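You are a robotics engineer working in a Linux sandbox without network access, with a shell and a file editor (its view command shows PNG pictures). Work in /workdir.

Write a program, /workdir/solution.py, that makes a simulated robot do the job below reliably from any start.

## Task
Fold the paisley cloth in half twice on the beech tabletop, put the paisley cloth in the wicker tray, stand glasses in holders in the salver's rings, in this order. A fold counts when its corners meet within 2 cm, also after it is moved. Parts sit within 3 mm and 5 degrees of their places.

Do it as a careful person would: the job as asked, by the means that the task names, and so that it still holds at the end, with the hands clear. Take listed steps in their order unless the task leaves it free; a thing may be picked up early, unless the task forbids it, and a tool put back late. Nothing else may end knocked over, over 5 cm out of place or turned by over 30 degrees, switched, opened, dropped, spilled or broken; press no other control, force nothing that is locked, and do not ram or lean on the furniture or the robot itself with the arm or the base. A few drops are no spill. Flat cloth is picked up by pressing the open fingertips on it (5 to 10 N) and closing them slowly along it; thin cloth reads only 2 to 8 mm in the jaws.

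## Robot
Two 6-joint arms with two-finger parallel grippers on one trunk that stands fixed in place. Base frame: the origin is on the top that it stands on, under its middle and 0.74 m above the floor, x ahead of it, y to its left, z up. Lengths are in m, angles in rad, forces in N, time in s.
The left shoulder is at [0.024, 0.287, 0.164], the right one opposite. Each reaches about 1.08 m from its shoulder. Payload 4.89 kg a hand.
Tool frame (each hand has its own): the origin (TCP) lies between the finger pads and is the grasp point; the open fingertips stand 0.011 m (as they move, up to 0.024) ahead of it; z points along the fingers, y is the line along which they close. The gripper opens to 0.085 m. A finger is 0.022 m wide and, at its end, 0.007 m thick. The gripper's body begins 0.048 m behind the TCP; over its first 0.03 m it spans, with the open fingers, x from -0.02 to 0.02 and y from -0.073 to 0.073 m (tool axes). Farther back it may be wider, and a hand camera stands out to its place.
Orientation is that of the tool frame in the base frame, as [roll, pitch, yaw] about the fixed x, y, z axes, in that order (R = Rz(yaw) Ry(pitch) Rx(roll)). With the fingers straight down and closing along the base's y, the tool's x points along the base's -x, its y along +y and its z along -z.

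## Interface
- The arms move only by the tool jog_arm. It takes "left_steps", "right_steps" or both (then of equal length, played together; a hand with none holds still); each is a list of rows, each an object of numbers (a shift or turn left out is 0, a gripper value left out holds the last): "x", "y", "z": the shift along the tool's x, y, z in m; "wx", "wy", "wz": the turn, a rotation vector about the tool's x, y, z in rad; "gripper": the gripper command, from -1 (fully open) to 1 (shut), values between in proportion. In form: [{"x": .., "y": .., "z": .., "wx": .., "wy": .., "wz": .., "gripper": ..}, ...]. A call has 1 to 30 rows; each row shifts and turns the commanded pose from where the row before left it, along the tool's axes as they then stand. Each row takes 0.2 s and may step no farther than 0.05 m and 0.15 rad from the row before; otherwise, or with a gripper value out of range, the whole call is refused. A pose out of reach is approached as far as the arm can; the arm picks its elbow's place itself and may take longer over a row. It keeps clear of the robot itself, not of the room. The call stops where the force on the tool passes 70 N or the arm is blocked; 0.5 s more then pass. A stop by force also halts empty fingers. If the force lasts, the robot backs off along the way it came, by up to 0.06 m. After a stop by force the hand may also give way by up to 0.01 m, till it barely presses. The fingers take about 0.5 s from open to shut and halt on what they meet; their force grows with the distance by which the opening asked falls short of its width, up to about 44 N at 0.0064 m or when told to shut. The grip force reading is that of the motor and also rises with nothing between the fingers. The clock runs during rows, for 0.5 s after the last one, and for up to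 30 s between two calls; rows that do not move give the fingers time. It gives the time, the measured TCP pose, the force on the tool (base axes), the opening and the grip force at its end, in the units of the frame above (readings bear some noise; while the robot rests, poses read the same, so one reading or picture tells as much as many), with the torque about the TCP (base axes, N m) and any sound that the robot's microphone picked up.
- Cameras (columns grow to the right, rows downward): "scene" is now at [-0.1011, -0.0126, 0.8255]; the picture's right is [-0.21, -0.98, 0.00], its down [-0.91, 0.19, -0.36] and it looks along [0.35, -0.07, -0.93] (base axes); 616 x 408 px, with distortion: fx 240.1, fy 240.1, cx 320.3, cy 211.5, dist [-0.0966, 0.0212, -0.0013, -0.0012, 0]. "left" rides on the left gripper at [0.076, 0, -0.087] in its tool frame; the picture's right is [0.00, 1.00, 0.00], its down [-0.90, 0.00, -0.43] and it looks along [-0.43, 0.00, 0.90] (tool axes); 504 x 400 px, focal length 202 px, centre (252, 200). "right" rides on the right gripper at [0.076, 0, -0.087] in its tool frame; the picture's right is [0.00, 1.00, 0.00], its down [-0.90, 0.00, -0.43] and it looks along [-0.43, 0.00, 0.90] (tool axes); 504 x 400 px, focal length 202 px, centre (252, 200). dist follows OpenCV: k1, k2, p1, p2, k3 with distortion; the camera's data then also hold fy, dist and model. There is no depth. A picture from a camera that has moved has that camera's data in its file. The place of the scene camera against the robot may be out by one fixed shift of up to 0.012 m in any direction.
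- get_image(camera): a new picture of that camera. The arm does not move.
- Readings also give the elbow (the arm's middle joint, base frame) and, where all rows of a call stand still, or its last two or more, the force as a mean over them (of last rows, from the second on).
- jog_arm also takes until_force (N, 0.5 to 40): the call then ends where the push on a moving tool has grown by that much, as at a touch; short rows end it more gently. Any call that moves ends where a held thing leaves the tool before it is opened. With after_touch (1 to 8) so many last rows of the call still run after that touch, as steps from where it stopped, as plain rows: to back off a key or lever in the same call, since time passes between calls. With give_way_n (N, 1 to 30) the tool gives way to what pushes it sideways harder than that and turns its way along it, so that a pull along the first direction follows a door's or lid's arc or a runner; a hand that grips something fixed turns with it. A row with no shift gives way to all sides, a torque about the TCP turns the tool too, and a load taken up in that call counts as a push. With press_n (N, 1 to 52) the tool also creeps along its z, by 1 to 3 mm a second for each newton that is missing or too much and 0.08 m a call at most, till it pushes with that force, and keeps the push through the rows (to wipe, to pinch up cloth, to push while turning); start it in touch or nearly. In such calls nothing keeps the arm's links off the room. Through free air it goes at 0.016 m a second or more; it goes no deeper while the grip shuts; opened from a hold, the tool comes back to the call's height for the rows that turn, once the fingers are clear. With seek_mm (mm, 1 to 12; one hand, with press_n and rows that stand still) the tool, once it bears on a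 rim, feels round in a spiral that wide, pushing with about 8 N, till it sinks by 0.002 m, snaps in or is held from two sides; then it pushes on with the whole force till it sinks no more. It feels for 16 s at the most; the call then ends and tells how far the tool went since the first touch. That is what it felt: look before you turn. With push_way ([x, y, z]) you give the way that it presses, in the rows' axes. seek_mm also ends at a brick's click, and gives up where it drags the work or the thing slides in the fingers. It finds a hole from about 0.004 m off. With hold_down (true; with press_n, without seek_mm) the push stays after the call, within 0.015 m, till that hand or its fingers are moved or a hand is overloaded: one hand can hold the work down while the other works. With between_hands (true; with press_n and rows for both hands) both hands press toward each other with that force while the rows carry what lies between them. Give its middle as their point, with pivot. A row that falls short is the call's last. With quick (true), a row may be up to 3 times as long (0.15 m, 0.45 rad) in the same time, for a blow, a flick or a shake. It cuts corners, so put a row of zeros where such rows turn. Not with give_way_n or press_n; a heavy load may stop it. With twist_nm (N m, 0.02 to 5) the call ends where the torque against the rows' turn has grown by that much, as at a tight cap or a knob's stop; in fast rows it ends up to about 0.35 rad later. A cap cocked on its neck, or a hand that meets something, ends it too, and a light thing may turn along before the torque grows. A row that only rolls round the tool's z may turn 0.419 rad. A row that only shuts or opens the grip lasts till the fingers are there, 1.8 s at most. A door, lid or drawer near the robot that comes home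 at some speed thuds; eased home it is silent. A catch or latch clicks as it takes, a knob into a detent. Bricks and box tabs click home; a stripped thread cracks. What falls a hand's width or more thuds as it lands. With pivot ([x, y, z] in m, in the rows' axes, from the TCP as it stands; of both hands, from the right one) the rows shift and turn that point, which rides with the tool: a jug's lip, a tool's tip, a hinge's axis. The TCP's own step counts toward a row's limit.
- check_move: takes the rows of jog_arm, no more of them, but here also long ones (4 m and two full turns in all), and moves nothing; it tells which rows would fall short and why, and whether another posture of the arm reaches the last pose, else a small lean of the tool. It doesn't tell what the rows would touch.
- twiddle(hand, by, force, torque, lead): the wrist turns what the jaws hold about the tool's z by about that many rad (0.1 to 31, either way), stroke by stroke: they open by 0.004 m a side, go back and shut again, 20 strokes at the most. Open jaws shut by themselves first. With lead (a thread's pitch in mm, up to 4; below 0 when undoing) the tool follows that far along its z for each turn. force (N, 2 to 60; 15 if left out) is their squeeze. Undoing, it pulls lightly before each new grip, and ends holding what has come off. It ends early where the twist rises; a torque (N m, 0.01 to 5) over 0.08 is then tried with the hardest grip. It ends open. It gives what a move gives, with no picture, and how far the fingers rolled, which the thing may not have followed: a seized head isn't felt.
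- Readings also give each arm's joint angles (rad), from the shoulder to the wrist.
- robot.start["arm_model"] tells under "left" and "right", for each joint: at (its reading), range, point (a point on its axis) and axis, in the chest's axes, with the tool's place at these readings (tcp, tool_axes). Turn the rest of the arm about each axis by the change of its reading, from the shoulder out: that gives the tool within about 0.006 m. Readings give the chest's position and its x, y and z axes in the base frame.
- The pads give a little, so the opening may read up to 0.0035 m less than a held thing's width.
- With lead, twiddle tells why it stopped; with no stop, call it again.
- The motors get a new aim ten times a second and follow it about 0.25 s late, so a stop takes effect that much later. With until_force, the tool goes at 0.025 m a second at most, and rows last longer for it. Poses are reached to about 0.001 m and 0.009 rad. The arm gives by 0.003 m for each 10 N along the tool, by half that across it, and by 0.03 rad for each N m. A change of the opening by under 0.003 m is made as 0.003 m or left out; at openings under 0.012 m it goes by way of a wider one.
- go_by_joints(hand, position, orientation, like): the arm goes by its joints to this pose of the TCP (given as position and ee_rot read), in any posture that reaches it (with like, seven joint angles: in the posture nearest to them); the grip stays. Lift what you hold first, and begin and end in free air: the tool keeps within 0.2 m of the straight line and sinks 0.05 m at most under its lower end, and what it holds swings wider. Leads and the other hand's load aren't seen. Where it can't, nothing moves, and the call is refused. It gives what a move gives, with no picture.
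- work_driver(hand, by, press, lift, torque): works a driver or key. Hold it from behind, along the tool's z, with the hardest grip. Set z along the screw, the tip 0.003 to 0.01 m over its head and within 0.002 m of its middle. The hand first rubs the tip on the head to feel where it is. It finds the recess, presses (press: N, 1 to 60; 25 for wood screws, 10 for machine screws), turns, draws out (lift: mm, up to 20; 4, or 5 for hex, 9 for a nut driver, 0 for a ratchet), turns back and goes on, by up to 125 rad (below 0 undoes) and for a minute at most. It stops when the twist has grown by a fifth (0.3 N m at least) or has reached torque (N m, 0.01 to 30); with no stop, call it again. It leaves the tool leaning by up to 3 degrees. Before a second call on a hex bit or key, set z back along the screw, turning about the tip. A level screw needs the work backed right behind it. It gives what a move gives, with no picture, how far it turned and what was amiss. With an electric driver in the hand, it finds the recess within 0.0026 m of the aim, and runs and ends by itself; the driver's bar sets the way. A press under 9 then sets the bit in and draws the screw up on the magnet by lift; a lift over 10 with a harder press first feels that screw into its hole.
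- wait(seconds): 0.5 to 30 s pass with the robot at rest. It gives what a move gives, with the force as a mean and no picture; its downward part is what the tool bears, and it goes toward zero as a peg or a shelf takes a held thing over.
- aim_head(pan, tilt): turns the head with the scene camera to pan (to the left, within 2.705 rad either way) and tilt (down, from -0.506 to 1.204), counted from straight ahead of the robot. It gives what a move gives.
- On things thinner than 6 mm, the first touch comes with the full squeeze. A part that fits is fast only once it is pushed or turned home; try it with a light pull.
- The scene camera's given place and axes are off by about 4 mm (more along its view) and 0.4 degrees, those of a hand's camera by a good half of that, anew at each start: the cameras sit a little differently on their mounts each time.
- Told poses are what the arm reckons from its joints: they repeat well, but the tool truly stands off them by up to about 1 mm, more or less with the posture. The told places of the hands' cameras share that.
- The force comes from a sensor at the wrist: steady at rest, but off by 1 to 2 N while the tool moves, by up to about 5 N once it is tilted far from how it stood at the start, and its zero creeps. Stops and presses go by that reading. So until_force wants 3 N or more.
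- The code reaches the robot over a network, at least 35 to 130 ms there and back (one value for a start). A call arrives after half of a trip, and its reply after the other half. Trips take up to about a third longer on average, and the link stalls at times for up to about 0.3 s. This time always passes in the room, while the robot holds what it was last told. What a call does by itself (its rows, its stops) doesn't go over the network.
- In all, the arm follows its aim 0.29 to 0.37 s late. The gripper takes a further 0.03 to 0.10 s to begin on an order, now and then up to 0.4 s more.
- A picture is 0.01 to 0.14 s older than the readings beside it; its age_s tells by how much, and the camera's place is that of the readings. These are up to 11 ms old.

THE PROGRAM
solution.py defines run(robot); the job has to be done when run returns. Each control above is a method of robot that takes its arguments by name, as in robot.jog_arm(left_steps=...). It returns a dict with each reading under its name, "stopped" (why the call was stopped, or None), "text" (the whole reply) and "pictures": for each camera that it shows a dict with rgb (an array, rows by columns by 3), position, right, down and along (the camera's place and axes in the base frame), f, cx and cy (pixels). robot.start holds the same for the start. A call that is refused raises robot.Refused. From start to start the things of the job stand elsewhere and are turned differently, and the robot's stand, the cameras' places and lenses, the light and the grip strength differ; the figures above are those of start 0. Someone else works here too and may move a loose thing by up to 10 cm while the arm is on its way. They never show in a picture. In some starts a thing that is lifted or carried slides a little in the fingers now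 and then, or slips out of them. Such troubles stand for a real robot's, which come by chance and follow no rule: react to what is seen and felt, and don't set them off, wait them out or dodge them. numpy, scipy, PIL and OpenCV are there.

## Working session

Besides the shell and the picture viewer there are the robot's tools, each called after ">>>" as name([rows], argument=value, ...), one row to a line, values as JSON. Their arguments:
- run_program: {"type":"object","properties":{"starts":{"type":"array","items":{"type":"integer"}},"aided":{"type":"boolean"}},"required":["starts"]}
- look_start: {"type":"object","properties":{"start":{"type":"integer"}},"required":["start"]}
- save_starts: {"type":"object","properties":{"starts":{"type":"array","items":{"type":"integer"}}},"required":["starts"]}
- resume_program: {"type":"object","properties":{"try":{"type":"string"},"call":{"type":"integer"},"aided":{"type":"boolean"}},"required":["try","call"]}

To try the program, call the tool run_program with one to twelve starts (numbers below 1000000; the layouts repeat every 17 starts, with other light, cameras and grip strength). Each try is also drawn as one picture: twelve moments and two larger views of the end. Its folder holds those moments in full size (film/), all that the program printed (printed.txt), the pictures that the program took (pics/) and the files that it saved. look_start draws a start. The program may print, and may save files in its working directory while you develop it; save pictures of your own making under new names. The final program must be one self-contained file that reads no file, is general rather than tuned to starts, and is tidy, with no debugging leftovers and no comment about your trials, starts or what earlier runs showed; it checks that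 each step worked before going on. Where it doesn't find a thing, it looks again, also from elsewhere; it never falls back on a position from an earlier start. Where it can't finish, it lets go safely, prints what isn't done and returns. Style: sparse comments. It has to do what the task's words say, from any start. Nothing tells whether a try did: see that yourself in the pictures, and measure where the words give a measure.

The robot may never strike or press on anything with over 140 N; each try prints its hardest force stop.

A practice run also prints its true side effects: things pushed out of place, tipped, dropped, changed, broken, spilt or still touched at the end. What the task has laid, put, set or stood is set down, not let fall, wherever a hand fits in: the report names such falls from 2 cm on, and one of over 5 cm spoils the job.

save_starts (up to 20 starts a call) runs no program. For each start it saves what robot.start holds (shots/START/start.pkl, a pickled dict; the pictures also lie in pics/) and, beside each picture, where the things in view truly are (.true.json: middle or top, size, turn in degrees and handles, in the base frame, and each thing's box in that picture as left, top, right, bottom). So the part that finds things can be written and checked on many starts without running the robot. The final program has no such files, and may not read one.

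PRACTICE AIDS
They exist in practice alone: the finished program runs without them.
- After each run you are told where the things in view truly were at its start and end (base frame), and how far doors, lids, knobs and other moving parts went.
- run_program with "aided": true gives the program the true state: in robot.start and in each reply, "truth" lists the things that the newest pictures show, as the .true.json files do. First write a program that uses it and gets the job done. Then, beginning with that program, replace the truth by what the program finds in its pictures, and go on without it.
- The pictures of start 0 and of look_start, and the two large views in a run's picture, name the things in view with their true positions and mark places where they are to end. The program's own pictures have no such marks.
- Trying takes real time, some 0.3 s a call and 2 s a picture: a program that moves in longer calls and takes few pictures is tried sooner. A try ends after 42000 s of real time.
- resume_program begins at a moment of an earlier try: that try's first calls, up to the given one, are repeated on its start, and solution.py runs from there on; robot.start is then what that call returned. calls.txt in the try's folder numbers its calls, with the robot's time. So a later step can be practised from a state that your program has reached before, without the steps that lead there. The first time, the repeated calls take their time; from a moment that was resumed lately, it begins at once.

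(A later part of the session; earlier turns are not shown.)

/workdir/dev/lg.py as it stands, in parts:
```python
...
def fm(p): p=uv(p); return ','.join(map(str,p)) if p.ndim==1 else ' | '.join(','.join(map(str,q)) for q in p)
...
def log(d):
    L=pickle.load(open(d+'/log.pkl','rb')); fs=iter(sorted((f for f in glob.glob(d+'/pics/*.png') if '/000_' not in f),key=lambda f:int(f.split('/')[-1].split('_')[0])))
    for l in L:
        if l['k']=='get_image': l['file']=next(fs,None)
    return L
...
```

```bash
cd /workdir; cat dev/p4_glass.py
```

```text
# ---------------------------------------------------------------- the glasses

@dataclass
class Seat:
    """Where a cup's foot is to rest, and how high the wall round that place is."""
    kind: str
    foot: np.ndarray
    wall: float = 0.0
    row: np.ndarray = None


@dataclass
class Bench:
    """What the last survey showed."""
    salver: np.ndarray
    cups: list
    views: list

    @property
    def rings(self):
        return self.salver[:3] + RING_PITCH * np.outer([-1, 0, 1], toward(self.salver[3]))

    def at(self, point, reach=0.02):
        return next((cup for cup in self.cups if apart(cup.middle, point) < reach and cup.tilt < 35), None)

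    def without(self, cup):
        return [other for other in self.cups if other is not cup]

    def askew(self, cup):
        """Whether a cup is at a ring without sitting in it."""
        return any(self.at(ring) is cup and apart(cup.top, ring) > 0.0045 + 0.002 * (cup.kind == 'glass') for ring in self.rings)

    def around(self, cup):
        """What is in the way when a cup is moved; a glass in a ring hides its holder."""
        hidden = [ring for ring in self.rings if self.at(ring) is cup and cup.kind == 'glass']
        return self.without(cup) + [Cup('holder', ring + (RING_FLOOR + HEIGHT['holder']) * Z, Z, 0, []) for ring in hidden]

    def loose(self, kind):
        return [cup for cup in self.cups if cup.kind == kind and not any(self.at(ring) is cup for ring in self.rings)]

    def lacks(self, kind, least=CUP_SEEN):
        """Whether fewer cups of a kind were seen than there are rings; a glass in a ring hides its holder."""
        seen = [cup for cup in self.cups if cup.kind == kind and cup.score > least]
        hidden = [cup for cup in map(self.at, self.rings) if cup and cup.kind != kind and kind == 'holder']
        return len(seen + hidden) < RINGS


def two_views(rig, spot, height):
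    bearing = heading(spot - rig.base['left'])
    return [rig.look_down('left', spot, height + more, bearing + roll, 0.045) for roll, more in ((3.7, 0), (2.2, 0.03))]


def study(rig, cup):
    """What a doubtful or lying cup turns out to be from near by."""
    try:
        views = two_views(rig, cup.middle, 0.21)
    except Trouble:
        return [cup]
    return [found for lying in (False, True) for found in find_cups(views, cup.kind, cup.middle, 0.05, lying, 3)]


def survey(rig, salver, middle):
    """Finds the salver and all cups, looking further afield while some are missing."""
    views = two_views(rig, middle, 0.3)
    pose = THE_SALVER.near(views, salver)
    bench = Bench(locate(rig, 'left', THE_SALVER, salver) if pose is None else pose, [], views)
    for spot in [middle, bench.salver[:3], *(middle + 0.22 * toward(np.radians([45, 105, 165, 225])))]:
        try:
            views = views if spot is middle else two_views(rig, spot, 0.3)
        except Trouble:
            continue
        for kind, lying in (('glass', False), ('holder', False), ('glass', True), ('holder', True)):
            if bench.lacks(kind, CUP_SURE if kind == 'glass' else CUP_SEEN):
                bench.cups = distinct(bench.cups + find_cups(views, kind, spot, 0.21, lying))
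        for cup in [cup for cup in bench.cups if cup.views is views and (cup.score < CUP_SURE or cup.tilt > 45 or bench.askew(cup))]:
            bench.cups = distinct(bench.without(cup) + study(rig, cup))
        if not any(map(bench.lacks, HEIGHT)):
            break
    for cup in bench.cups:
        cup.handle = find_handle(cup) if cup.kind == 'holder' else None
    return bench


def free_seats(bench, cup, cloth=None):
    """Bare level places for a cup, the best first."""
    plan = ground(cup.middle, 0.22, 0.003, 0.004)
    rough, colours = [], []
    for view in bench.views:
        colours.append(cv2.GaussianBlur(np.log(view.at(view.rgb, plan) + 25), None, 1.0))
        slope = cv2.morphologyEx(colours[-1], cv2.MORPH_GRADIENT, np.ones((3, 3))).max(2) + 1 - view.at(view.clear, plan)
        rough.append(cv2.dilate(slope, cv2.getStructuringElement(cv2.MORPH_ELLIPSE, (17, 17))))
    cost = np.min(rough, 0) + 0.5 * apart(plan, cup.middle) + 0.3 * (colours[0].mean(2) < np.median(colours[0]) - 0.5)
    keep_off = [(other.middle, 0.07) for other in bench.without(cup)]
    for point, distance in keep_off + [(ring, 0.085) for ring in bench.rings] + [(np.zeros(3), 0.12)]:
        cost[apart(plan, point) < distance] = 9
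    inward = unit(flat(-bench.salver[:3]))
    cost[(plan - bench.salver[:3]) @ inward < 0.03] = 9
    if cloth is not None:
        u, v = level_axes(cloth, cloth[:3], 2)
        cost[(abs((plan - cloth[:3]) @ np.c_[u, v]) < np.array(CLOTH) / 2 + 0.075).all(-1)] = 9
    return [Seat('table', flat(spot)) for spot in peaks(plan.reshape(-1, 3), -cost.ravel(), 3, 0.05)]


def hand_balls(opening):
    """Balls (x, y, z, radius) that cover the gripper, in the tool's frame."""
    pad = opening / 2 + 0.0035
    half = [(x, pad, z, 0.004) for x in (-0.008, 0, 0.008) for z in (fingertip(opening) - 0.003, 0.003, -0.012)]
    half += [(0, pad + 0.009, -0.024, 0.01), (0, (pad + 0.07) / 2, -0.042, 0.012)]
    half += [(x, y, -0.06, 0.012) for x in (-0.008, 0.008) for y in (0.01, 0.035, 0.061)]
    back = [(0, 0, -0.12, 0.045), (0, 0, -0.17, 0.045), (0.045, 0, -0.09, 0.018), (*CAMERA, 0.018)]
    return np.r_[half, np.multiply(half, [1, -1, 1, 1]), back]


def cup_balls(cup):
    rim = circle(RIM - 0.004, 12) @ swing(Z, cup.axis).T
    points = [cup.top - depth * cup.axis + rim for depth in np.linspace(0.004, HEIGHT[cup.kind] - 0.004, 5)]
    points = np.concatenate(points + ([] if cup.handle is None else [handle_line(cup, cup.handle)]))
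    return np.c_[points, np.full(len(points), 0.004)]


def clearance(balls, poses, cups, floor, handles=()):
    """The least gap between balls that ride on the tool and the cups or the floor, for each pose."""
    points = np.array([pose.tcp + balls[:, :3] @ pose.axes.T for pose in poses])
    gaps = [points[..., 2] - floor]
    for cup in cups:
        along = (points - cup.middle) @ cup.axis
        wide = np.linalg.norm(points - cup.middle - along[..., None] * cup.axis, axis=-1) - RIM
        high = abs(along) - HEIGHT[cup.kind] / 2
        gaps.append(np.hypot(np.maximum(wide, 0), np.maximum(high, 0)) + np.minimum(np.maximum(wide, high), 0))
    for cup in [*cups, *handles]:
        if cup.handle is not None:
            gaps.append(np.linalg.norm(points[:, :, None] - handle_line(cup, cup.handle), axis=-1).min(-1) - 0.003)
    return (np.min(gaps, 0) - balls[:, 3]).min(1)


def carried(cup, before, after):
    """The cup after the hand that holds it has gone from one pose to another."""
    spin = after.axes @ before.axes.T
    return replace(cup, top=after.tcp + spin @ (cup.top - before.tcp), axis=spin @ cup.axis,
                   handle=None if cup.handle is None else spin @ cup.handle)


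def seated(cup, hand, seat):
    """The hand's pose that stands the cup it holds on the seat."""
    spin = swing(cup.axis, Z)
    return Pose(seat.foot + spin @ (hand.tcp - cup.foot), spin @ hand.axes)


def plan_grasp(rig, cup, seat, others):
    """The hand's poses for taking a cup and for seating it: clear of its neighbours and within reach."""
    lying = cup.tilt > 45
    leans, yaws = np.radians([42, 52] if lying else [0, 12, 22, 32]), np.radians(np.arange(0, 360, 5))
    frame, depth = swing(Z, cup.axis) @ turn(Z, heading(cup.axis)), 0.025 if lying else 0.0125
    choices = grid(leans, yaws)

    def hands(top, axes):
        return [Pose(top - axes @ (depth * Z + 0.008 * down(yaw, lean)[:, 2]), axes @ down(yaw, lean)) for lean, yaw in choices]

    def crowding(poses, floor, handles):
        gaps = [clearance(hand_balls(GRASP_OPEN), [pose.moved(k * Z) for pose in poses], others, floor, handles) for k in (0, 0.015, 0.03)]
        gap = np.min(gaps, 0)
        return np.where(gap > -0.001, 150 * np.maximum(0.008 - gap, 0), np.inf).reshape(len(leans), -1)
    picks, puts = hands(cup.top, frame), hands(seat.foot + HEIGHT[cup.kind] * Z, np.eye(3))
    floor = cup_balls(cup)[:, 2].min() - (0.012 if lying else 0.004)
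    pick_cost = crowding(picks, floor, [cup]) + 3 * np.reshape([abs(pose.axes[2, 1]) for pose in picks], (len(leans), -1))
    put_cost = crowding(puts, 0.011, []) + 0.5 * abs(leans - np.radians(15))[:, None]
    turned = wrap(yaws - yaws[:, None])
    pair_cost = 0.15 * abs(wrap(turned - heading(cup.axis)))
    if cup.handle is not None and seat.row is not None:
        askew = abs(toward(heading(cup.handle @ frame) + turned) @ seat.row)
        pair_cost = pair_cost + np.where(askew < 0.8, askew, np.inf)

    def way(pose):
        return rig.route('left', pose.moved(0.06 * Z, GRASP_OPEN)) + [pose]
    cleared = set()
    for _ in range(120):
        cost = pick_cost[:, :, None] + put_cost[:, None, :] + pair_cost
        lean, i, j = np.unravel_index(np.argmin(cost), cost.shape)
        if np.isinf(cost[lean, i, j]):
            break
        pick, put = picks[lean * len(yaws) + i], puts[lean * len(yaws) + j]
        for pose, costs, k in ((put, put_cost, j), (pick, pick_cost, i)):
            if id(pose) not in cleared and not rig.reaches({'left': way(pose)}):
                costs[lean] += 0.4 * (abs(wrap(yaws - yaws[k])) < 0.3)
                costs[lean, k] = np.inf
                break
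            cleared.add(id(pose))
        else:
            if rig.reaches({'left': way(pick) + carry_way(rig, cup, pick, put, seat, others) + [put]}):
                return pick, put
            pick_cost[lean, i] += 0.2
            put_cost[lean, j] += 0.2
    return None


def carry_way(rig, cup, pick, put, seat, others):
    """The lowest way from the pick to just above the seat on which nothing is brushed."""
    balls = cup_balls(cup)
    balls = np.r_[hand_balls(2 * RIM), np.c_[(balls[:, :3] - pick.tcp) @ pick.axes, balls[:, 3]]]
    hover = put.moved((seat.wall + 0.014) * Z)
    for height in hover.tcp[2] + np.arange(0, 0.1, 0.01):
        dense = rig.route('left', hover, height, pick, 24)[:-1]
        if dense[0].tcp[2] > pick.tcp[2] + 0.012 and clearance(balls, dense, others, 0.011).min() > 0.008:
            break
    return dense[::4] + [hover]


def look_again(view, cup):
    """Sharpens a cup's place from a near view, and sees that it is still there."""
    near = fit_cup([view], cup.kind, cup.top, cup.axis)
    if near.score < CUP_SEEN - 0.1 or apart(near.top, cup.top) > 0.007:
        raise Trouble(f'the {cup.kind} is no longer where it was')
    return replace(cup, top=fit_cup([view, view, *cup.views], cup.kind, cup.top, cup.axis).top)


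def salver_stands(view, bench):
    pose = THE_SALVER.near([view], bench.salver)
    return pose is not None and apart(pose[:3], bench.salver[:3]) < 0.007


def check_seat(rig, bench, seat, yaw):
    if seat.kind == 'table':
        return seat
    view = rig.look_down('left', seat.foot, 0.23, yaw, 0.02)
    if seat.kind == 'holder':
        return replace(seat, foot=flat(look_again(view, bench.at(seat.foot)).top) + seat.foot[2] * Z)
    if not salver_stands(view, bench):
        raise Trouble('the salver is no longer where it was')
    rings = replace(bench, salver=THE_SALVER.fit([view, view, *bench.views], bench.salver, 0.001)[0]).rings
    return replace(seat, foot=rings[np.argmin(apart(rings, seat.foot))] + RING_FLOOR * Z)


def take(rig, cup, pick):
    """Comes down on a cup, looking at it on the way, and grips it; gives the cup as last seen."""
    rig.travel({'left': pick.moved(0.09 * Z, GRASP_OPEN)})
    for height in (0.09, 0.045):
        rig.move('left', pick.moved(height * Z))
        near = look_again(rig.look('left'), cup)
        pick, cup = pick.moved(near.top - cup.top), near
    if rig.move('left', pick.moved(0.04 * Z), pick, step=0.01, until_force=6) and rig.pose('left').tcp[2] > pick.tcp[2] + 0.005:
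        raise Trouble('the fingers met something on their way down')
    rig.grip(['left'], [0.052, 0, 0])
    if not 0.036 < rig.opening('left') < 0.051:
        raise Trouble('the fingers did not close on a cup')
    return cup


def lower_into(rig, cup, seat):
    """Lowers the held cup until it rests, and tries a little to each side where it lands on the wall."""
    hand = rig.pose('left')
    seen = fit_held(rig.look('left', masked=False), cup, hand.axes)
    slid = np.linalg.norm(seen.foot - cup.foot) > 0.006
    first, second = (seated(guess, hand, seat) for guess in ((seen, cup) if slid else (cup, seen)))
    ahead = unit(flat(first.axes[:, 0]))
    tries = [first, second] + [first.moved(0.004 * step) for step in (ahead, -ahead, np.cross(Z, ahead), np.cross(ahead, Z))]

    def sink(put):
        rig.move('left', put.moved((seat.wall + 0.012) * Z), step=0.02)
        if not rig.move('left', put.moved(-0.009 * Z), step=0.004, until_force=4):
            raise Trouble(f'the {cup.kind} met nothing where its seat was')
        return rig.pose('left').tcp[2] - put.tcp[2]
    short = []
    for put in tries:
        short.append(sink(put))
        if not seat.wall or short[-1] < 0.6 * seat.wall:
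            return
        rig.move('left', rig.pose('left').moved(0.01 * Z))
    if min(short) > 0.015:
        raise Trouble(f'the {cup.kind} would not go into its seat')
    sink(tries[np.argmin(short)])


def transfer(rig, bench, cup, seats):
    others = bench.around(cup)
    for seat in seats:
        plan = plan_grasp(rig, cup, seat, others)
        if plan:
            break
    else:
        raise Trouble(f'no way was found to move the {cup.kind}')
    pick, put = plan
    aim = check_seat(rig, bench, seat, heading(put.axes[:, 0]))
    cup = take(rig, cup, pick)
    pick = rig.pose('left')
    way = carry_way(rig, cup, pick, put.moved(aim.foot - seat.foot), aim, others)
    rig.move('left', *way, step=0.03)
    try:
        lower_into(rig, carried(cup, pick, rig.pose('left')), aim)
    except Trouble:
        if rig.opening('left') > 0.03:
            rig.move('left', *way[::-1], pick.moved(0.012 * Z), step=0.03)
        raise
    pose = rig.pose('left')
    rig.move('left', pose.moved(0, 0.054), pose.moved(0, 0.062), pose, pose.moved(0.07 * Z), step=0.02)


def next_move(rig, bench, failures):
    """The cup to move next and the seats to try for it; None when every ring has its glass."""
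    rings = sorted(bench.rings, key=lambda ring: apart(ring, rig.base['right']))
    row, moves = toward(bench.salver[3]), {'holder': [], 'glass': []}
    for ring in rings:
        cup = bench.at(ring)
        into_ring = Seat('ring', ring + RING_FLOOR * Z, RING_WALL, row)
        if cup and bench.askew(cup):
            moves['holder'].append((cup, [into_ring] if cup.kind == 'holder' else free_seats(bench, cup)))
        elif not cup or cup.kind == 'holder':
            kind = 'glass' if cup else 'holder'
            seat = Seat('holder', flat(cup.top) + (RING_FLOOR + HOLDER_FLOOR) * Z, HEIGHT['holder'] - HOLDER_FLOOR) if cup else into_ring
            for loose in sorted(bench.loose(kind), key=lambda c: apart(c.middle, ring) + 0.05 * (c.tilt > 10)):
                moves[kind].append((loose, [seat] if loose.tilt < 45 else free_seats(bench, loose)))
            if not bench.loose(kind):
                moves[kind].append(None)
    moves = moves['holder'] + moves['glass']
    if moves and not any(moves):
        raise Trouble('a glass or a holder was not found')
    moves = [move for move in moves if move]
    return moves[failures // 2 % len(moves)] if moves else None


def work_middle(bench):
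    points = np.array([cup.middle for cup in bench.cups] + list(bench.rings))
    (x, y), _ = cv2.minEnclosingCircle(np.float32(points[:, :2]))
    return np.array([x, y, 0])


def persist(rig, bench, choose, rounds):
    """Surveys and makes the chosen move in turn, until there is none."""
    failures = 0
    for _ in range(rounds):
        try:
            move = choose(bench, failures)
            if not move:
                return bench
            transfer(rig, bench, *move)
            failures = 0
        except Trouble as trouble:
            print(f'Trying again: {trouble}.')
            failures += 1
            rig.let_go('left')
        bench = survey(rig, bench.salver, work_middle(bench))
    raise Trouble('the cups could not all be put in place')


def clear_cloth(rig, bench, cloth):
    """Stands any cup that lies on or against the cloth out of its way."""
    u, v = level_axes(cloth, cloth[:3], 2)

    def choose(bench, _):
        for cup in bench.cups:
            if (abs((cup_balls(cup)[:, :3] - cloth[:3]) @ np.c_[u, v]) < np.array(CLOTH) / 2 + 0.01).all(1).any():
                return cup, free_seats(bench, cup, cloth)
        return None
    return persist(rig, bench, choose, 8)
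```

```bash
cd /workdir; cat dev/p1_see.py
```

```text
# ---------------------------------------------------------------- pictures

class View:
    """A picture in which points of the room can be looked up."""

    def __init__(self, picture, shift=(0, 0, 0), hand=None):
        self.picture = picture
        self.axes = np.array([picture[k] for k in ('right', 'down', 'along')], float)
        self.origin = np.array(picture['position']) + np.asarray(shift) @ self.axes
        self.rgb = np.asarray(picture['rgb'], np.float32)
        self.clear = self.past_fingers(*hand) if hand else np.ones(self.rgb.shape[:2], np.float32)

    def past_fingers(self, tcp, axes, opening):
        p = self.picture
        row, col = np.indices(self.rgb.shape[:2]) + 0.5
        rays = np.dstack([(col - p['cx']) / p['f'], (row - p['cy']) / p['f'], np.ones_like(col)]) @ self.axes @ axes
        eye = (np.array(p['position']) - tcp) @ axes
        hidden = np.zeros(col.shape, bool)
        for face in (0.013, 0.0, -0.013):
            hit = eye + rays * ((face - eye[0]) / np.minimum(rays[..., :1], -1e-6))
            off, depth = abs(hit[..., 1]) - opening / 2, hit[..., 2]
            finger = (off > -0.003 - 0.6 * np.maximum(-0.025 - depth, 0)) & (off < 0.018 + 1.3 * np.maximum(-0.015 - depth, 0))
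            hidden |= finger & (depth < fingertip(opening) + 0.004) | (depth < -0.042)
        return np.float32(~hidden)

    def pixels(self, points):
        p = self.picture
        q = (points - self.origin) @ self.axes.T
        depth = np.maximum(q[..., 2], 1e-3)
        x, y = np.clip(q[..., 0] / depth, -2, 2), np.clip(q[..., 1] / depth, -2, 2)
        if 'dist' in p:
            k1, k2, p1, p2, k3 = p['dist']
            r = x * x + y * y
            g = 1 + r * (k1 + r * (k2 + r * k3))
            x, y = x * g + 2 * p1 * x * y + p2 * (r + 2 * x * x), y * g + p1 * (r + 2 * y * y) + 2 * p2 * x * y
        return np.stack([p['cx'] + p['f'] * x, p['cy'] + p.get('fy', p['f']) * y], -1).astype(np.float32) - 0.5

    def at(self, image, points):
        return cv2.remap(image, self.pixels(points), None, cv2.INTER_LINEAR)

    @cached_property
    def edges(self):
        return np.dstack([edge_field(self.rgb) * self.clear[..., None], self.clear])

    @cached_property
    def grey(self):
        return cv2.GaussianBlur(np.log(self.rgb + 25).mean(2), None, 1.0)

    @cached_property
    def ruby(self):
        r, g, b = cv2.split(cv2.GaussianBlur(np.log(self.rgb + 8), None, 1.0))
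        return np.clip((r + b - 2 * g - 0.05) / 0.15, 0, 1) * np.clip((r - b) / 0.1, 0, 1) * self.clear

    @cached_property
    def sheen(self):
        """Channels in which silver and gold stand out."""
        r, g, b = cv2.split(cv2.GaussianBlur(np.log(self.rgb + 20), None, 0.6))
        return {'holder': b, 'glass': 1.5 * (g - b)}

    @cached_property
    def dyed(self):
        """The blue and the red of the cloth's border."""
        r, g, b = cv2.split(cv2.GaussianBlur(np.log(self.rgb + 8), None, 0.5))
        return np.clip(np.maximum((b - g - 0.1) / 0.25, (r - g - 0.45) / 0.4), 0, 1) * self.clear

    def across(self, image, strokes):
        """An image's values on each stroke and just to either side of it."""
        ends = self.pixels(strokes)
        middle, run = ends.mean(-2), unit(ends[..., 1, :] - ends[..., 0, :])
        reach = np.maximum(1.8, 0.0025 * self.picture['f'] / np.linalg.norm(strokes[:, :1, 0] - self.origin, axis=-1))
        side = np.float32(run[..., ::-1] * [1, -1] * reach[..., None])
        return [cv2.remap(image, middle + k * side, None, cv2.INTER_LINEAR) for k in (0, 1, -1)]

    def agreement(self, strokes):
        """How well an edge runs along each stroke, and whether that stroke is in sight."""
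        ends = self.pixels(strokes)
        dx, dy = np.moveaxis(ends[..., 1, :] - ends[..., 0, :], -1, 0)
        cos, sin, seen = np.moveaxis(cv2.remap(self.edges, ends.mean(-2), None, cv2.INTER_LINEAR), -1, 0)
        return (cos * (dx * dx - dy * dy) + 2 * sin * dx * dy) / (dx * dx + dy * dy + 1e-9), seen


def edge_field(rgb):
    """Edge direction as a doubled angle, fading out with contrast."""
    smooth = cv2.GaussianBlur(np.log(rgb + 25), None, 0.7)
    gx, gy = (cv2.Sobel(smooth, -1, *order, scale=1 / 8) for order in ((1, 0), (0, 1)))
    tensor = np.dstack([(gy * gy - gx * gx).mean(2), -2 * (gx * gy).mean(2), (gx * gx + gy * gy).mean(2)])
    tensor = cv2.GaussianBlur(tensor, None, 0.8)
    strength = tensor[..., 2:] + 1e-9
    return tensor[..., :2] / (strength + 0.04 * np.sqrt(strength))


def fingertip(opening):
    return np.interp(opening, [0, 0.02, 0.04, 0.06, 0.085], [0.0245, 0.0242, 0.0228, 0.019, 0.011])


def in_parts(score, poses):
    return np.concatenate([score(part) for part in np.array_split(poses, len(poses) // 4000 + 1)])


def match(views, model, poses):
    """How far the views confirm a model's outline, for each pose: 0 is chance, 1 a perfect drawing."""
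    total = sight = 0
    for view in views:
        agree, shown = view.agreement(model(poses, view.origin))
        total, sight = total + (agree - 0.15 * shown).mean(1), sight + shown.mean(1)
    return total / np.maximum(sight, 0.75)


def refine(score, pose, spread, rounds=14):
    """Cross-entropy search for the best pose near a guess."""
    noise = np.random.default_rng(0).normal(size=(rounds, 240, len(pose)))
    pose, spread = np.array(pose, float), np.array(spread, float)
    shape = np.eye(len(pose))
    for step in noise:
        offsets = step @ np.linalg.cholesky(shape).T
        best = offsets[np.argsort(-score(pose + offsets * spread))[:24]]
        pose = pose + best.mean(0) * spread
        shape = 0.3 * shape + 0.7 * best.T @ best / len(best)
    return pose, float(score(pose[None])[0])


def peaks(poses, scores, count, spacing):
    found = []
    for _ in range(count):
        k = np.argmax(scores)
        found.append(poses[k])
        scores = np.where(apart(poses[:, :3], poses[k, :3]) < spacing, -9, scores)
    return found


def rigid(strokes):
    """Model of a thing that stands level; its pose is x, y, z, yaw."""
    def model(poses, eye):
        x = toward(poses[:, 3])
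        axes = np.stack([x, np.cross(Z, x), np.broadcast_to(Z, x.shape)], 1)
        placed = strokes.reshape(-1, 3) @ axes + poses[:, None, :3]
        return placed.reshape(len(poses), -1, 2, 3)
    return model


def search(views, outline, middle, reach, count=5):
    """Likely poses of a level thing with this outline, from plans of the table."""
    step = 0.004
    half = int(np.linalg.norm(outline, axis=-1).max() / step) + 1
    plan = ground(middle, reach + half * step, step, outline[..., 2].mean())
    shown = [cv2.erode(view.at(view.clear, plan), np.ones((5, 5))) for view in views]
    field = sum(edge_field(view.at(view.rgb, plan)) * seen[..., None] for view, seen in zip(views, shown))
    field = field / np.maximum(sum(shown), 1)[..., None]
    yaws, scores = np.radians(np.arange(0, 180, 2)), []
    for yaw in yaws:
        strokes = outline @ turn(Z, yaw).T
        angle = 2 * heading((strokes[:, 1] - strokes[:, 0]).T)
        col, row = np.round(strokes.mean(1)[:, :2] / step).astype(int).T + half
        kernel = np.zeros((2 * half + 1, 2 * half + 1, 2), np.float32)
        np.add.at(kernel, (row, col), toward(angle)[:, :2])
        scores.append(sum(cv2.filter2D(field[..., k], -1, kernel[..., k]) for k in (0, 1))[half:-half, half:-half])
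    poses = np.c_[flat(plan[half:-half, half:-half]).reshape(-1, 3), yaws[np.argmax(scores, 0).ravel()]]
    return peaks(poses, np.max(scores, 0).ravel(), count, 0.05)


def oval(a, b, power, count):
    ray = toward(np.linspace(0, 2 * np.pi, count + 1))
    return ray * [a, b, 0] / (abs(ray) ** power).sum(1, keepdims=True) ** (1 / power)


def frame(length, width, z, gap=0.01):
    """Strokes along the sides of a rectangle, short of its corners."""
    sides = []
    for along, across, half, offset in ((X, Y, length / 2, width / 2), (Y, X, width / 2, length / 2)):
        run = np.linspace(gap - half, half - gap, int(half / 0.005))[:, None] * along + z * Z
        sides += [chain(run + offset * across), chain(run - offset * across)]
    return np.concatenate(sides)


def ring_row(radius, z, count):
    return np.concatenate([chain(circle(radius, count) + [k * RING_PITCH, 0, z]) for k in (-1, 0, 1)])


CLOTH_OUTLINE = np.concatenate([frame(*CLOTH, 0), frame(CLOTH[0] - 2 * BORDER, CLOTH[1] - 2 * BORDER, 0)])
TRAY_OUTLINE = frame(*TRAY, 0.018)
TRAY_RIM = frame(TRAY[0] + 0.004, TRAY[1] + 0.004, TRAY[2], 0.02)
SALVER_EDGE = chain(oval(0.119, 0.0524, 3.0, 36) + 0.008 * Z)
SALVER_OUTLINE = np.concatenate([ring_row(0.027, 0.008, 16), SALVER_EDGE])
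RING_MIDDLES, RING_SPOKES, SALVER_RIM = rigid(ring_row(0, 0, 24)), rigid(ring_row(1, 0, 24)), rigid(SALVER_EDGE)


def salver_model(poses, eye):
    """A ring shows the foot of its wall on one side and the top on the other."""
    middle = RING_MIDDLES(poses, eye)
    spoke = RING_SPOKES(poses, eye) - middle
    near = ((eye - middle) * spoke).sum(-1, keepdims=True).mean(-2, keepdims=True) > 0.026
    outer = middle + 0.0286 * spoke + np.where(near, RING_FLOOR, 0.0113) * Z
    inner = middle + 0.0242 * spoke + np.where(near, 0.008, RING_FLOOR) * Z
    return np.concatenate([outer, inner, SALVER_RIM(poses, eye)], 1)


def cloth_score(views, poses):
    return match(views, rigid(CLOTH_OUTLINE), poses)


def salver_score(views, poses):
    return match(views, salver_model, poses)


def tray_score(views, poses):
    """Both edges of the rim, and a rim that is lighter than the wall inside it."""
    rim, wall = (rigid(TRAY_RIM * scale)(poses, None).mean(2) for scale in (1, [0.947, 0.957, 1]))
    lighter = sight = 0
    for view in views:
        shown = view.at(view.clear, rim) * view.at(view.clear, wall)
        lighter = lighter + (shown * np.tanh((view.at(view.grey, rim) - view.at(view.grey, wall)) / 0.12)).mean(1)
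        sight = sight + shown.mean(1)
    edges = np.r_[TRAY_OUTLINE, frame(TRAY[0] + 0.009, TRAY[1] + 0.009, TRAY[2] - 0.002, 0.022)]
    return (match(views, rigid(edges), poses) + lighter / np.maximum(sight, 0.75)) / 2


@dataclass
class Level:
    """A thing that lies level: how it is searched for and scored, and from what height it is best seen."""
    name: str
    outline: np.ndarray
    score: callable
    least: float
    height: float

    def fit(self, views, pose, spread=0.004):
        return refine(lambda poses: self.score(views, poses), pose, [spread, spread, 0, 8 * spread], 10)

    def near(self, views, rough):
        """Its pose within a hand's breadth of a rough one, or None."""
        fits = [self.fit(views, pose) for pose in [rough, *search(views, self.outline, rough, 0.12, 2)]]
        pose, score = max(fits, key=lambda fit: fit[1])
        return pose if score > self.least else None


THE_CLOTH = Level('cloth', CLOTH_OUTLINE, cloth_score, 0.3, 0.34)
THE_TRAY = Level('tray', TRAY_OUTLINE, tray_score, 0.39, 0.36)
THE_SALVER = Level('salver', SALVER_OUTLINE, salver_score, 0.23, 0.28)


def cup_outline(kind, poses, eye):
    """Rim and silhouette of a cup posed by the middle of its rim and its axis, and how much wall shows."""
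    top, axis = poses[:, None, :3], unit(poses[:, None, 3:6])
    sight = eye - top
    sight = sight - axis * (sight * axis).sum(-1, keepdims=True)
    distance = np.linalg.norm(sight, axis=-1, keepdims=True) + 1e-9
    x = sight / distance
    y = np.cross(axis, x)
    graze = np.arccos(np.minimum(RIM / distance, 1))

    def around(depth, radius, angle):
        return chain(top - depth * axis + radius * (np.cos(angle) * x + np.sin(angle) * y))
    depth, radius = np.linspace(0.004, HEIGHT[kind], 6)[:, None], np.array(PROFILE[kind])[:, None]
    wall = [around(depth, radius, graze), around(depth[-1], radius[-1], graze * np.linspace(1, -1, 7)[:, None]),
            around(depth[::-1], radius[::-1], -graze)]
    rim = around(0, radius[0], np.linspace(0, 2 * np.pi, 25)[:, None])
    return rim, np.concatenate(wall, 1), np.clip(distance[:, 0, 0] / RIM - 1.2, 0, 1)


@dataclass
class Cup:
    kind: str
    top: np.ndarray
    axis: np.ndarray
    score: float
    views: list
    handle: np.ndarray = None

    @property
    def foot(self):
        return self.top - HEIGHT[self.kind] * self.axis

    @property
    def middle(self):
        return (self.top + self.foot) / 2

    @property
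    def tilt(self):
        return np.degrees(np.arccos(np.clip(self.axis[2], -1, 1)))


def cup_score(views, kind, poses):
    """Evidence for a cup: a thin shining rim, the edges of its wall, and ruby inside only if it is a glass."""
    total = sight = 0
    body = poses[:, None, :3] - unit(poses[:, None, 3:6]) * np.linspace(0.1, 0.5, 4)[:, None] * HEIGHT[kind]
    for view in views:
        rim, wall, sideways = cup_outline(kind, poses, view.origin)
        agree, shown = view.agreement(rim)
        here, one, other = view.across(view.sheen[kind], rim)
        rise = np.stack([here - one, here - other])
        score = (0.2 * agree + shown * (rise / (abs(rise) + 0.12)).mean(0)).mean(1)
        score += 0.25 * sideways * (view.agreement(wall)[0].mean(1) - 0.15)
        ruby = view.at(view.ruby, body).mean(1)
        if kind == 'glass':
            _, one, other = view.across(view.ruby, wall)
            score += 0.4 * sideways * (abs((one - other).mean(1)) - 0.2)
            ruby = view.at(view.clear, body).mean(1) - ruby
        total, sight = total + score - 0.4 * ruby, sight + shown.mean(1)
    return total / np.maximum(sight, 0.75)


def resting_score(views, kind, poses):
    """A cup that is not held has its lowest point near the table."""
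    rise = poses[:, 5]
    slant = np.sqrt(np.maximum(1 - rise ** 2, 0))
    lowest = poses[:, 2] - np.maximum(HEIGHT[kind] * rise + PROFILE[kind][-1] * slant, RIM * slant)
    highest = np.where(rise > 0.99, RING_FLOOR + HOLDER_FLOOR, 0.004)
    return cup_score(views, kind, poses) - 30 * np.maximum(np.maximum(-lowest, lowest - highest) - 0.001, 0)


def fit_cup(views, kind, top, axis, rock=0.0):
    sides = np.linalg.svd(axis[None])[2][1:]

    def poses(x):
        return np.c_[x[:, :3], unit(axis + x[:, 3:] @ sides)]
    best, score = refine(lambda x: resting_score(views, kind, poses(x)), np.r_[top, 0, 0], [0.003] * 3 + [rock] * 2)
    return Cup(kind, best[:3], poses(best[None])[0, 3:], score, views)


def fit_any_way(views, kind, top, axis):
    """A cup counts as leaning only where that explains the pictures much better."""
    straight = fit_cup(views, kind, top, axis)
    rocked = fit_cup(views, kind, straight.top, axis, 0.18)
    return rocked if axis[2] < 0.99 or rocked.score > straight.score + LEAN_GAIN[kind] else straight


def find_cups(views, kind, middle, reach, lying=False, count=7):
    """Candidates for cups of one kind that stand, or lie, within reach of a point."""
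    places = ground(middle, reach, 0.004, RIM) if lying else ground(middle, reach, 0.003, HEIGHT[kind] + 0.006)
    if lying and kind == 'glass':
        places = places[np.max([view.at(view.ruby, places) for view in views], 0) > 0.7]
    axes = toward(np.radians(np.arange(0, 360, 12))) if lying else Z[None]
    places, axes = np.broadcast_arrays(places.reshape(-1, 1, 3), axes)
    poses = np.dstack([places + lying * axes * HEIGHT[kind] / 2, axes]).reshape(-1, 6)
    if not len(poses):
        return []
    scores = in_parts(lambda part: cup_score(views, kind, part), poses)
    return [fit_any_way(views, kind, pose[:3], pose[3:]) for pose in peaks(poses, scores, count, 0.02)]


def distinct(cups):
    kept = []
    for cup in sorted(cups, key=lambda c: -c.score):
        alike = sum(other.kind == cup.kind for other in kept)
        if cup.score > CUP_SEEN and alike < RINGS and all(apart(cup.middle, other.middle) > 0.035 for other in kept):
            kept.append(cup)
    return kept


def handle_line(cup, sides):
    return cup.top + HANDLE[:, :1] * sides[..., None, :] + HANDLE[:, 1:] * cup.axis


def find_handle(cup):
    sides = toward(np.radians(np.arange(0, 360, 3))) @ swing(Z, cup.axis).T
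    strokes, score = chain(handle_line(cup, sides)), 0
    for view in cup.views:
        agree, shown = view.agreement(strokes)
        here, one, other = view.across(view.grey, strokes)
        ridge = abs(2 * here - one - other) - abs(one - other)
        score = score + (agree + shown * np.tanh(ridge / 0.2)).mean(1)
    return sides[np.argmax(score)]


def fit_held(view, cup, axes):
    """Where a cup sits between the jaws; it can only have slid and rocked in their plane."""
    def poses(x):
        axis = np.cos(x[:, 3:]) * cup.axis + np.sin(x[:, 3:]) * np.cross(axes[:, 1], cup.axis)
        return np.c_[cup.top + x[:, :3] @ axes.T, axis]

    def score(x):
        return cup_score([view], cup.kind, poses(x)) - np.linalg.norm(x * [2, 10, 2, 0.2], axis=1)
    trials = grid(span(0, 0.016, 0.002), [0], span(0.006, 0.016, 0.002), span(0, 0.6, 0.1))
    best, found = refine(score, trials[np.argmax(score(trials))], [0.0015, 0.001, 0.0015, 0.06])
    top, axis = np.split(poses(best[None])[0], 2)
    return replace(cup, top=top, axis=axis, score=found)


def camera_shift(views, middle):
    """The camera's offset on its mount that makes several views of a flat pattern agree."""
    plan = ground(middle, 0.1, 0.004, 0.001)
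    plan = plan[cv2.erode(np.min([view.at(view.clear, plan) for view in views], 0), np.ones((7, 7))) > 0.99]

    def score(shifts):
        seen = np.array([view.at(view.grey, plan - (shifts @ view.axes)[:, None]) for view in views])
        return (unit(seen - seen.mean(-1, keepdims=True)).mean(0) ** 2).sum(-1)
    return refine(score, np.zeros(3), [0.003] * 3)


def table_edge(views, start, outward):
    """A point of the strongest straight edge beyond start, its outward normal and its contrast."""
    def score(lines):
        normal = toward(heading(outward) + lines[:, 1:])
        points = start + lines[:, :1, None] * normal + span(0, 0.17, 0.01)[:, None] * np.cross(Z, normal)
        contrast = 0
        for gap in (0.001, 0.003):
            sides, steps = [points + k * normal for k in (-gap, gap)], []
            for view in views:
                inside, outside = (np.log(view.at(view.rgb, side) + 25) for side in sides)
                bare = np.min([view.at(view.clear, side) - view.at(view.dyed, side) for side in sides], 0)
                steps.append((bare * np.tanh(np.linalg.norm(inside - outside, axis=-1))).mean(1))
            contrast = contrast + np.min(steps, 0) / 2
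        return contrast
    lines = grid(span(0.1, 0.12, 0.002), span(0, 0.35, 0.0125))
    (offset, angle), contrast = refine(score, lines[np.argmax(score(lines))], [0.001, 0.01], 6)
    normal = toward(heading(outward) + angle)
    return start + offset * normal, normal, contrast


def cloth_print(view, middle, reach):
    """Points of the cloth's starred border, and of the cream field of its top layer."""
    plan = ground(middle, reach, 0.001, 0.003)
    dyed = np.uint8(view.at(view.dyed, plan) > 0.5)
    dyed = cv2.morphologyEx(cv2.morphologyEx(dyed, cv2.MORPH_CLOSE, np.ones((3, 3))), cv2.MORPH_OPEN, np.ones((3, 3)))
    contours, tree = cv2.findContours(dyed, cv2.RETR_CCOMP, cv2.CHAIN_APPROX_NONE)
    stars = [parent for contour, (*_, parent) in zip(contours, tree[0] if contours else [])
             if parent >= 0 and 60 < cv2.contourArea(contour) < 350]
    bands = [contours[k] for k in set(stars) if stars.count(k) > 1]
    if not bands:
        raise Trouble('the cloth is not where it was')
    border = np.concatenate(bands)
    inside = cv2.fillConvexPoly(np.zeros_like(dyed), cv2.convexHull(border), 1) & (1 - dyed)
    inside = cv2.morphologyEx(inside & (view.at(view.clear, plan) > 0.99), cv2.MORPH_OPEN, np.ones((3, 3)))
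    _, labels, stats, _ = cv2.connectedComponentsWithStats(inside, connectivity=4)
    field = plan[labels == 1 + np.argmax(stats[1:, cv2.CC_STAT_AREA])]
    return flat(plan[border[:, 0, 1], border[:, 0, 0]]), flat(field)
```

```bash
cd /workdir; cat dev/lg.py dev/a2.py dev/a4.py dev/tl.py dev/ed.py; nproc; free -g; ls runs | tail -15
```

```text
import os;os.chdir("/workdir")
import pickle,glob,numpy as np,sys
np.set_printoptions(suppress=True,precision=3,linewidth=200)
U=np.array([1,1,0])/2**.5;V=np.array([-1,1,0])/2**.5;Z=np.array([0,0,1.])
def uv(p): p=np.asarray(p,float)[...,:3]; return np.round(1000*np.stack([p@U,p@V,p@Z],-1)).astype(int)
def fm(p): p=uv(p); return ','.join(map(str,p)) if p.ndim==1 else ' | '.join(','.join(map(str,q)) for q in p)
def things(l,name):
    t=l.get('truth') or []
    if isinstance(t,dict): t=t['things']
    return [x for x in t if x['name']==name]
def log(d):
    L=pickle.load(open(d+'/log.pkl','rb')); fs=iter(sorted((f for f in glob.glob(d+'/pics/*.png') if '/000_' not in f),key=lambda f:int(f.split('/')[-1].split('_')[0])))
    for l in L:
        if l['k']=='get_image': l['file']=next(fs,None)
    return L
def where(l): return '<'.join(s.split(':')[0] for s in l['stack'] if s.split(':')[0] not in('g','play','follow','move','look','call','do_job','fold_and_stow','_fs','<listcomp>','<dictcomp>'))
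def views(L,pred,shift=True):
    from tl import View,load,Rotation
    st={}; out=[]
    for l in L:
        st.update(l)
        if l['k']=='get_image' and pred(l):
            h=l['kw']['camera']
            out.append(View(load(l['file'])) if h=='scene' else View(load(l['file']),l['shift'][h]*shift,(np.array(st[h+'_position']),Rotation.from_euler('xyz',st[h+'_ee_rot']).as_matrix(),st[h+'_grip_width'])))
    return out
from lg import *
L=log(sys.argv[1]); a,b=int(sys.argv[2]),int(sys.argv[3]); st={}; n=0; hand=sys.argv[4] if len(sys.argv)>4 else 'right'; names=sys.argv[5:] or ['paisley cloth']
for l in L:
    n=l.get('n',n); st.update(l)
    if not a<=n<=b or l['k']=='check_move': continue
    if 'n' in l:
        T=[fm(t['own_corners']) if 'own_corners' in t else fm(t['centre'])+f"/{t['yaw']:.0f}/{t['tilt']}" for nm in names for t in things(l,nm)]
        print(n,st['time'],'<'.join(where(l).split('<')[:2]),' ; '.join(T) if T!=st.get('T') else '','w',round(1000*st['left_grip_width'],1),round(1000*st['right_grip_width'],1),fm(st[hand+'_position']),(l.get('file') or '').split('/')[-1],(l.get('stopped') or '')[:50]); st['T']=T
    elif l['k']=='trouble': print('   TROUBLE',l['name'],l['text'])
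    elif l['name'] in('top_corner','outer_corner'): print('  ',l['name'][:3],fm(l['out']))
    elif l['name'] in('skew','press'): print('  ',l['name'],l['out'])
    elif l['name'] in('look_again','fit_held'): print('  ',l['name'],fm(l['out']['top']),l['out']['axis'],round(l['out']['score'],2))
    elif l['name']=='survey': print('   survey',fm(l['out'][0]),[c['kind'][0]+fm(c['top'])+'/%.2f/%.0f'%(c['score'],np.degrees(np.arccos(c['axis'][2]))) for c in l['out'][1]])
    elif l['name'] in('clamp_place',): print('  ',l['name'],l['out'])
from lg import *
for d in sys.argv[2:]:
    L=log(f'runs/{sys.argv[1]}_start{d}'); st={}; print('==',d); last=None
    for l in L:
        st.update(l)
        if 'n' in l and l['k']=='jog_arm':
            w=where(l); t=things(l,'paisley cloth')
            if t and any(k in w for k in ('unroll','carry<first','grip<pinch')):
                c=np.array(t[0]['own_corners']); u=(c[1]-c[2]); u[2]=0; v=-u/np.linalg.norm(u); u=np.cross(v,Z); A=np.c_[u,v,Z]
                from scipy.spatial.transform import Rotation as R
                tip={h:np.array(st[h+'_position'])+.0245*R.from_euler('xyz',st[h+'_ee_rot']).as_matrix()[:,2] for h in('right','left')}
                f=lambda p:','.join('%d'%x for x in np.round(1000*p@A))
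                print('  ',l['n'],w.split('<')[0][:6],'R',f(c[0]-c[1]*[1,1,0]),'tip',f(tip['right']-c[1]*[1,1,0]),' L',f(c[3]-c[2]*[1,1,0]),'tip',f(tip['left']-c[2]*[1,1,0]),'w',round(1000*st['right_grip_width'],1),round(1000*st['left_grip_width'],1))
        if l['k']=='trouble': print('  T',l['name'],l['text'][:60])
import sys,time; sys.path.insert(0,'/workdir/dev')
import cam
from cam import load,runlog,true_cups,zoom,sheet,proj
for f in ('p0_head','p1_see','p2_rig','p3_cloth','p4_glass'): exec(open(f'/workdir/dev/{f}.py').read())
def mkview(l,shift=(0,0,0)):
    d=load(l['file']); return View(d,shift,None if l['cam']=='scene' else (*l['pose'],l['w']))
def truth(l,name): return [t for t in l['truth'] if t['name']==name]
def sub(f,a,b):
    f='/workdir/dev/'+f; s=open(f).read(); assert a in s,(f,a); open(f,'w').write(s.replace(a,b))
def cut(f,a,b,new):
    f='/workdir/dev/'+f; s=open(f).read(); i=s.index(a); j=s.index(b,i) if b else len(s); open(f,'w').write(s[:i]+new+s[j:])
2
               total        used        free      shared  buff/cache   available
Mem:               3           0           3           0           0           3
Swap:              0           0           0
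014_start4
014_start5
014_start8
015_start1
015_start13
015_start14
015_start15
015_start16
015_start2
015_start3
015_start4
015_start5
015_start6
015_start7
015_start9
```

```bash
cd /workdir; cat > dev/a5.py <<'E'
from lg import *
L=log(sys.argv[1]); st={}; n=0; ch=0
for l in L:
    n=l.get('n',n); st.update(l)
    if l['k']=='check_move': ch+=1
    if l['k']=='trouble': print(n,'   TROUBLE',l['name'],l['text'][:90], 'at',fm(st['left_position']))
    elif l['k']=='ret':
        if l['name']=='survey': print(n,'t',st['time'],'survey',fm(l['out'][0]),[c['kind'][0]+fm(c['top'])+'/%.2f/%.0f'%(c['score'],np.degrees(np.arccos(c['axis'][2]))) for c in l['out'][1]])
        elif l['name']=='plan_grasp':
            o=l['out']; print(n,'  plan',ch,'checks',o and [(fm(p['tcp']),round(np.degrees(np.arctan2(p['axes'][1,0],p['axes'][0,0]))),round(np.degrees(np.arccos(-p['axes'][2,2])))) for p in o]); ch=0
        elif l['name'] in('look_again','fit_held'): print(n,'   ',l['name'],fm(l['out']['top']),round(l['out']['score'],2))
E
python3 dev/a5.py runs/015_start2 | cut -c1-260
```

```text
67 t 94.2 survey -61,-360,0 ['g-49,-119,85/1.16/0', 'g-125,-118,83/1.12/0', 'g25,-119,87/1.11/0', 'h25,-199,49/0.86/0', 'h-49,-199,48/0.84/0', 'h-123,-199,52/0.80/0']
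77 t 128.4 survey -61,-360,0 ['g25,-119,87/1.13/0', 'g-49,-119,86/1.11/0', 'g-125,-118,83/1.06/1', 'h-50,-199,49/0.84/0', 'h25,-199,49/0.81/0', 'h-123,-199,52/0.76/0']
159   plan 115 checks [('-122,-198,47', 85, 12), ('-135,-359,40', 50, 12)]
172     look_again -124,-198,49 0.76
174     look_again -124,-198,47 0.76
177    TROUBLE transfer an arm fell short of its goal at -133,-332,60
191 t 201.4 survey -62,-360,0 ['g-49,-119,87/1.14/0', 'g25,-119,88/1.13/0', 'g-125,-119,85/1.10/0', 'h25,-198,49/0.82/0', 'h-129,-332,54/0.81/0', 'h-50,-199,48/0.73/0']
262   plan 83 checks [('-127,-331,49', 50, 12), ('-135,-359,40', 45, 12)]
275     look_again -130,-333,49 0.81
277     look_again -130,-333,49 0.81
281     fit_held -141,-360,61 0.82
283    TROUBLE lower_into an arm fell short of its goal at -133,-359,62
284    TROUBLE transfer an arm fell short of its goal at -128,-334,57
298 t 274.3 survey -62,-360,0 ['g-49,-119,86/1.14/0', 'g25,-119,86/1.11/0', 'g-125,-118,83/1.10/0', 'h25,-198,48/0.85/0', 'h-128,-333,54/0.78/0', 'h-50,-198,49/0.71/0']
391   plan 105 checks None
391    TROUBLE transfer no way was found to move the holder at -80,-196,153
404 t 319.4 survey -62,-360,0 ['g-49,-119,86/1.13/1', 'g25,-119,86/1.13/0', 'g-125,-118,84/1.11/1', 'h26,-199,47/0.86/0', 'h-128,-333,54/0.79/0', 'h-50,-198,48/0.71/0']
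497   plan 97 checks None
497    TROUBLE transfer no way was found to move the holder at -81,-196,152
510 t 364.8 survey -62,-360,0 ['g-49,-119,86/1.11/0', 'g25,-119,87/1.11/0', 'g-125,-118,83/1.09/1', 'h25,-199,49/0.82/0', 'h-128,-333,54/0.78/0', 'h-50,-199,49/0.72/0']
603   plan 97 checks None
603    TROUBLE transfer no way was found to move the holder at -81,-196,152
616 t 407.6 survey -61,-360,0 ['g26,-119,86/1.13/0', 'g-49,-119,85/1.13/0', 'g-125,-118,83/1.12/0', 'h25,-199,49/0.84/0', 'h-128,-333,54/0.79/0', 'h-50,-199,49/0.70/0']
712   plan 100 checks None
712    TROUBLE transfer no way was found to move the holder at -81,-196,154
725 t 451.4 survey -62,-360,0 ['g-50,-119,86/1.13/0', 'g25,-119,87/1.11/0', 'g-125,-119,84/1.10/0', 'h26,-199,47/0.87/0', 'h-128,-333,54/0.77/0', 'h-50,-199,49/0.71/0']
736   plan 15 checks [('-127,-333,49', 45, 12), ('-60,-359,40', 85, 12)]
742     look_again -129,-334,50 0.77
744     look_again -129,-335,49 0.77
748     fit_held -64,-363,63 0.83
763 t 502.7 survey -62,-359,0 ['g-49,-119,85/1.12/0', 'g26,-119,86/1.11/0', 'g-125,-118,83/1.11/0', 'h25,-199,49/0.81/0', 'h-62,-359,47/0.78/0', 'h-50,-198,49/0.69/0']
797   plan 39 checks [('-49,-199,44', 5, 12), ('-135,-359,40', 20, 12)]
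810     look_again -50,-199,47 0.69
812     look_again -50,-199,47 0.69
816     fit_held -138,-358,65 0.94
831 t 570.7 survey -61,-359,0 ['g-49,-119,86/1.15/0', 'g-125,-118,84/1.11/1', 'g25,-119,87/1.11/0', 'h-134,-357,48/0.93/0', 'h-61,-359,46/0.80/0', 'h25,-199,48/0.75/0']
834   plan 15 checks [('26,-200,44', 0, 12), ('15,-361,40', 0, 12)]
840     look_again 25,-199,47 0.75
842     look_again 25,-199,47 0.75
846     fit_held 15,-362,66 1.07
855 t 607.0 survey -61,-359,0 ['g-50,-119,85/1.17/0', 'g25,-119,86/1.14/0', 'g-125,-118,84/1.10/0', 'h-134,-357,48/0.91/0', 'h14,-360,44/0.88/0', 'h-61,-359,46/0.84/0']
870   plan 18 checks [('-124,-119,79', 20, 12), ('-133,-357,84', 20, 12)]
880     look_again -136,-359,44 0.91
883     look_again -125,-118,83 1.1
885     look_again -126,-118,82 1.1
889     fit_held -134,-361,138 1.0
925 t 687.8 survey -61,-358,0 ['g-49,-119,86/1.18/0', 'g25,-119,87/1.15/0', 'g-135,-359,90/1.03/0', 'h14,-359,45/0.87/0', 'h-61,-358,47/0.83/0']
928   plan 33 checks [('-48,-120,81', 0, 12), ('-60,-360,84', 0, 12)]
934     look_again -62,-360,44 0.83
937     look_again -49,-119,84 1.18
939     look_again -50,-119,85 1.18
943     fit_held -61,-361,136 1.08
974 t 763.1 survey -61,-359,0 ['g25,-119,86/1.15/0', 'g-61,-360,90/1.03/0', 'g-135,-359,90/1.01/0', 'h14,-359,45/0.89/0']
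977   plan 22 checks [('27,-120,82', 0, 12), ('15,-360,84', 0, 12)]
981     look_again 14,-360,43 0.89
984     look_again 26,-119,85 1.15
986     look_again 26,-119,85 1.15
990     fit_held 14,-360,135 1.11
1033 t 853.6 survey -61,-360,0 ['g-61,-360,90/1.04/0', 'g-135,-359,90/1.02/0', 'g14,-360,90/0.99/0']
```

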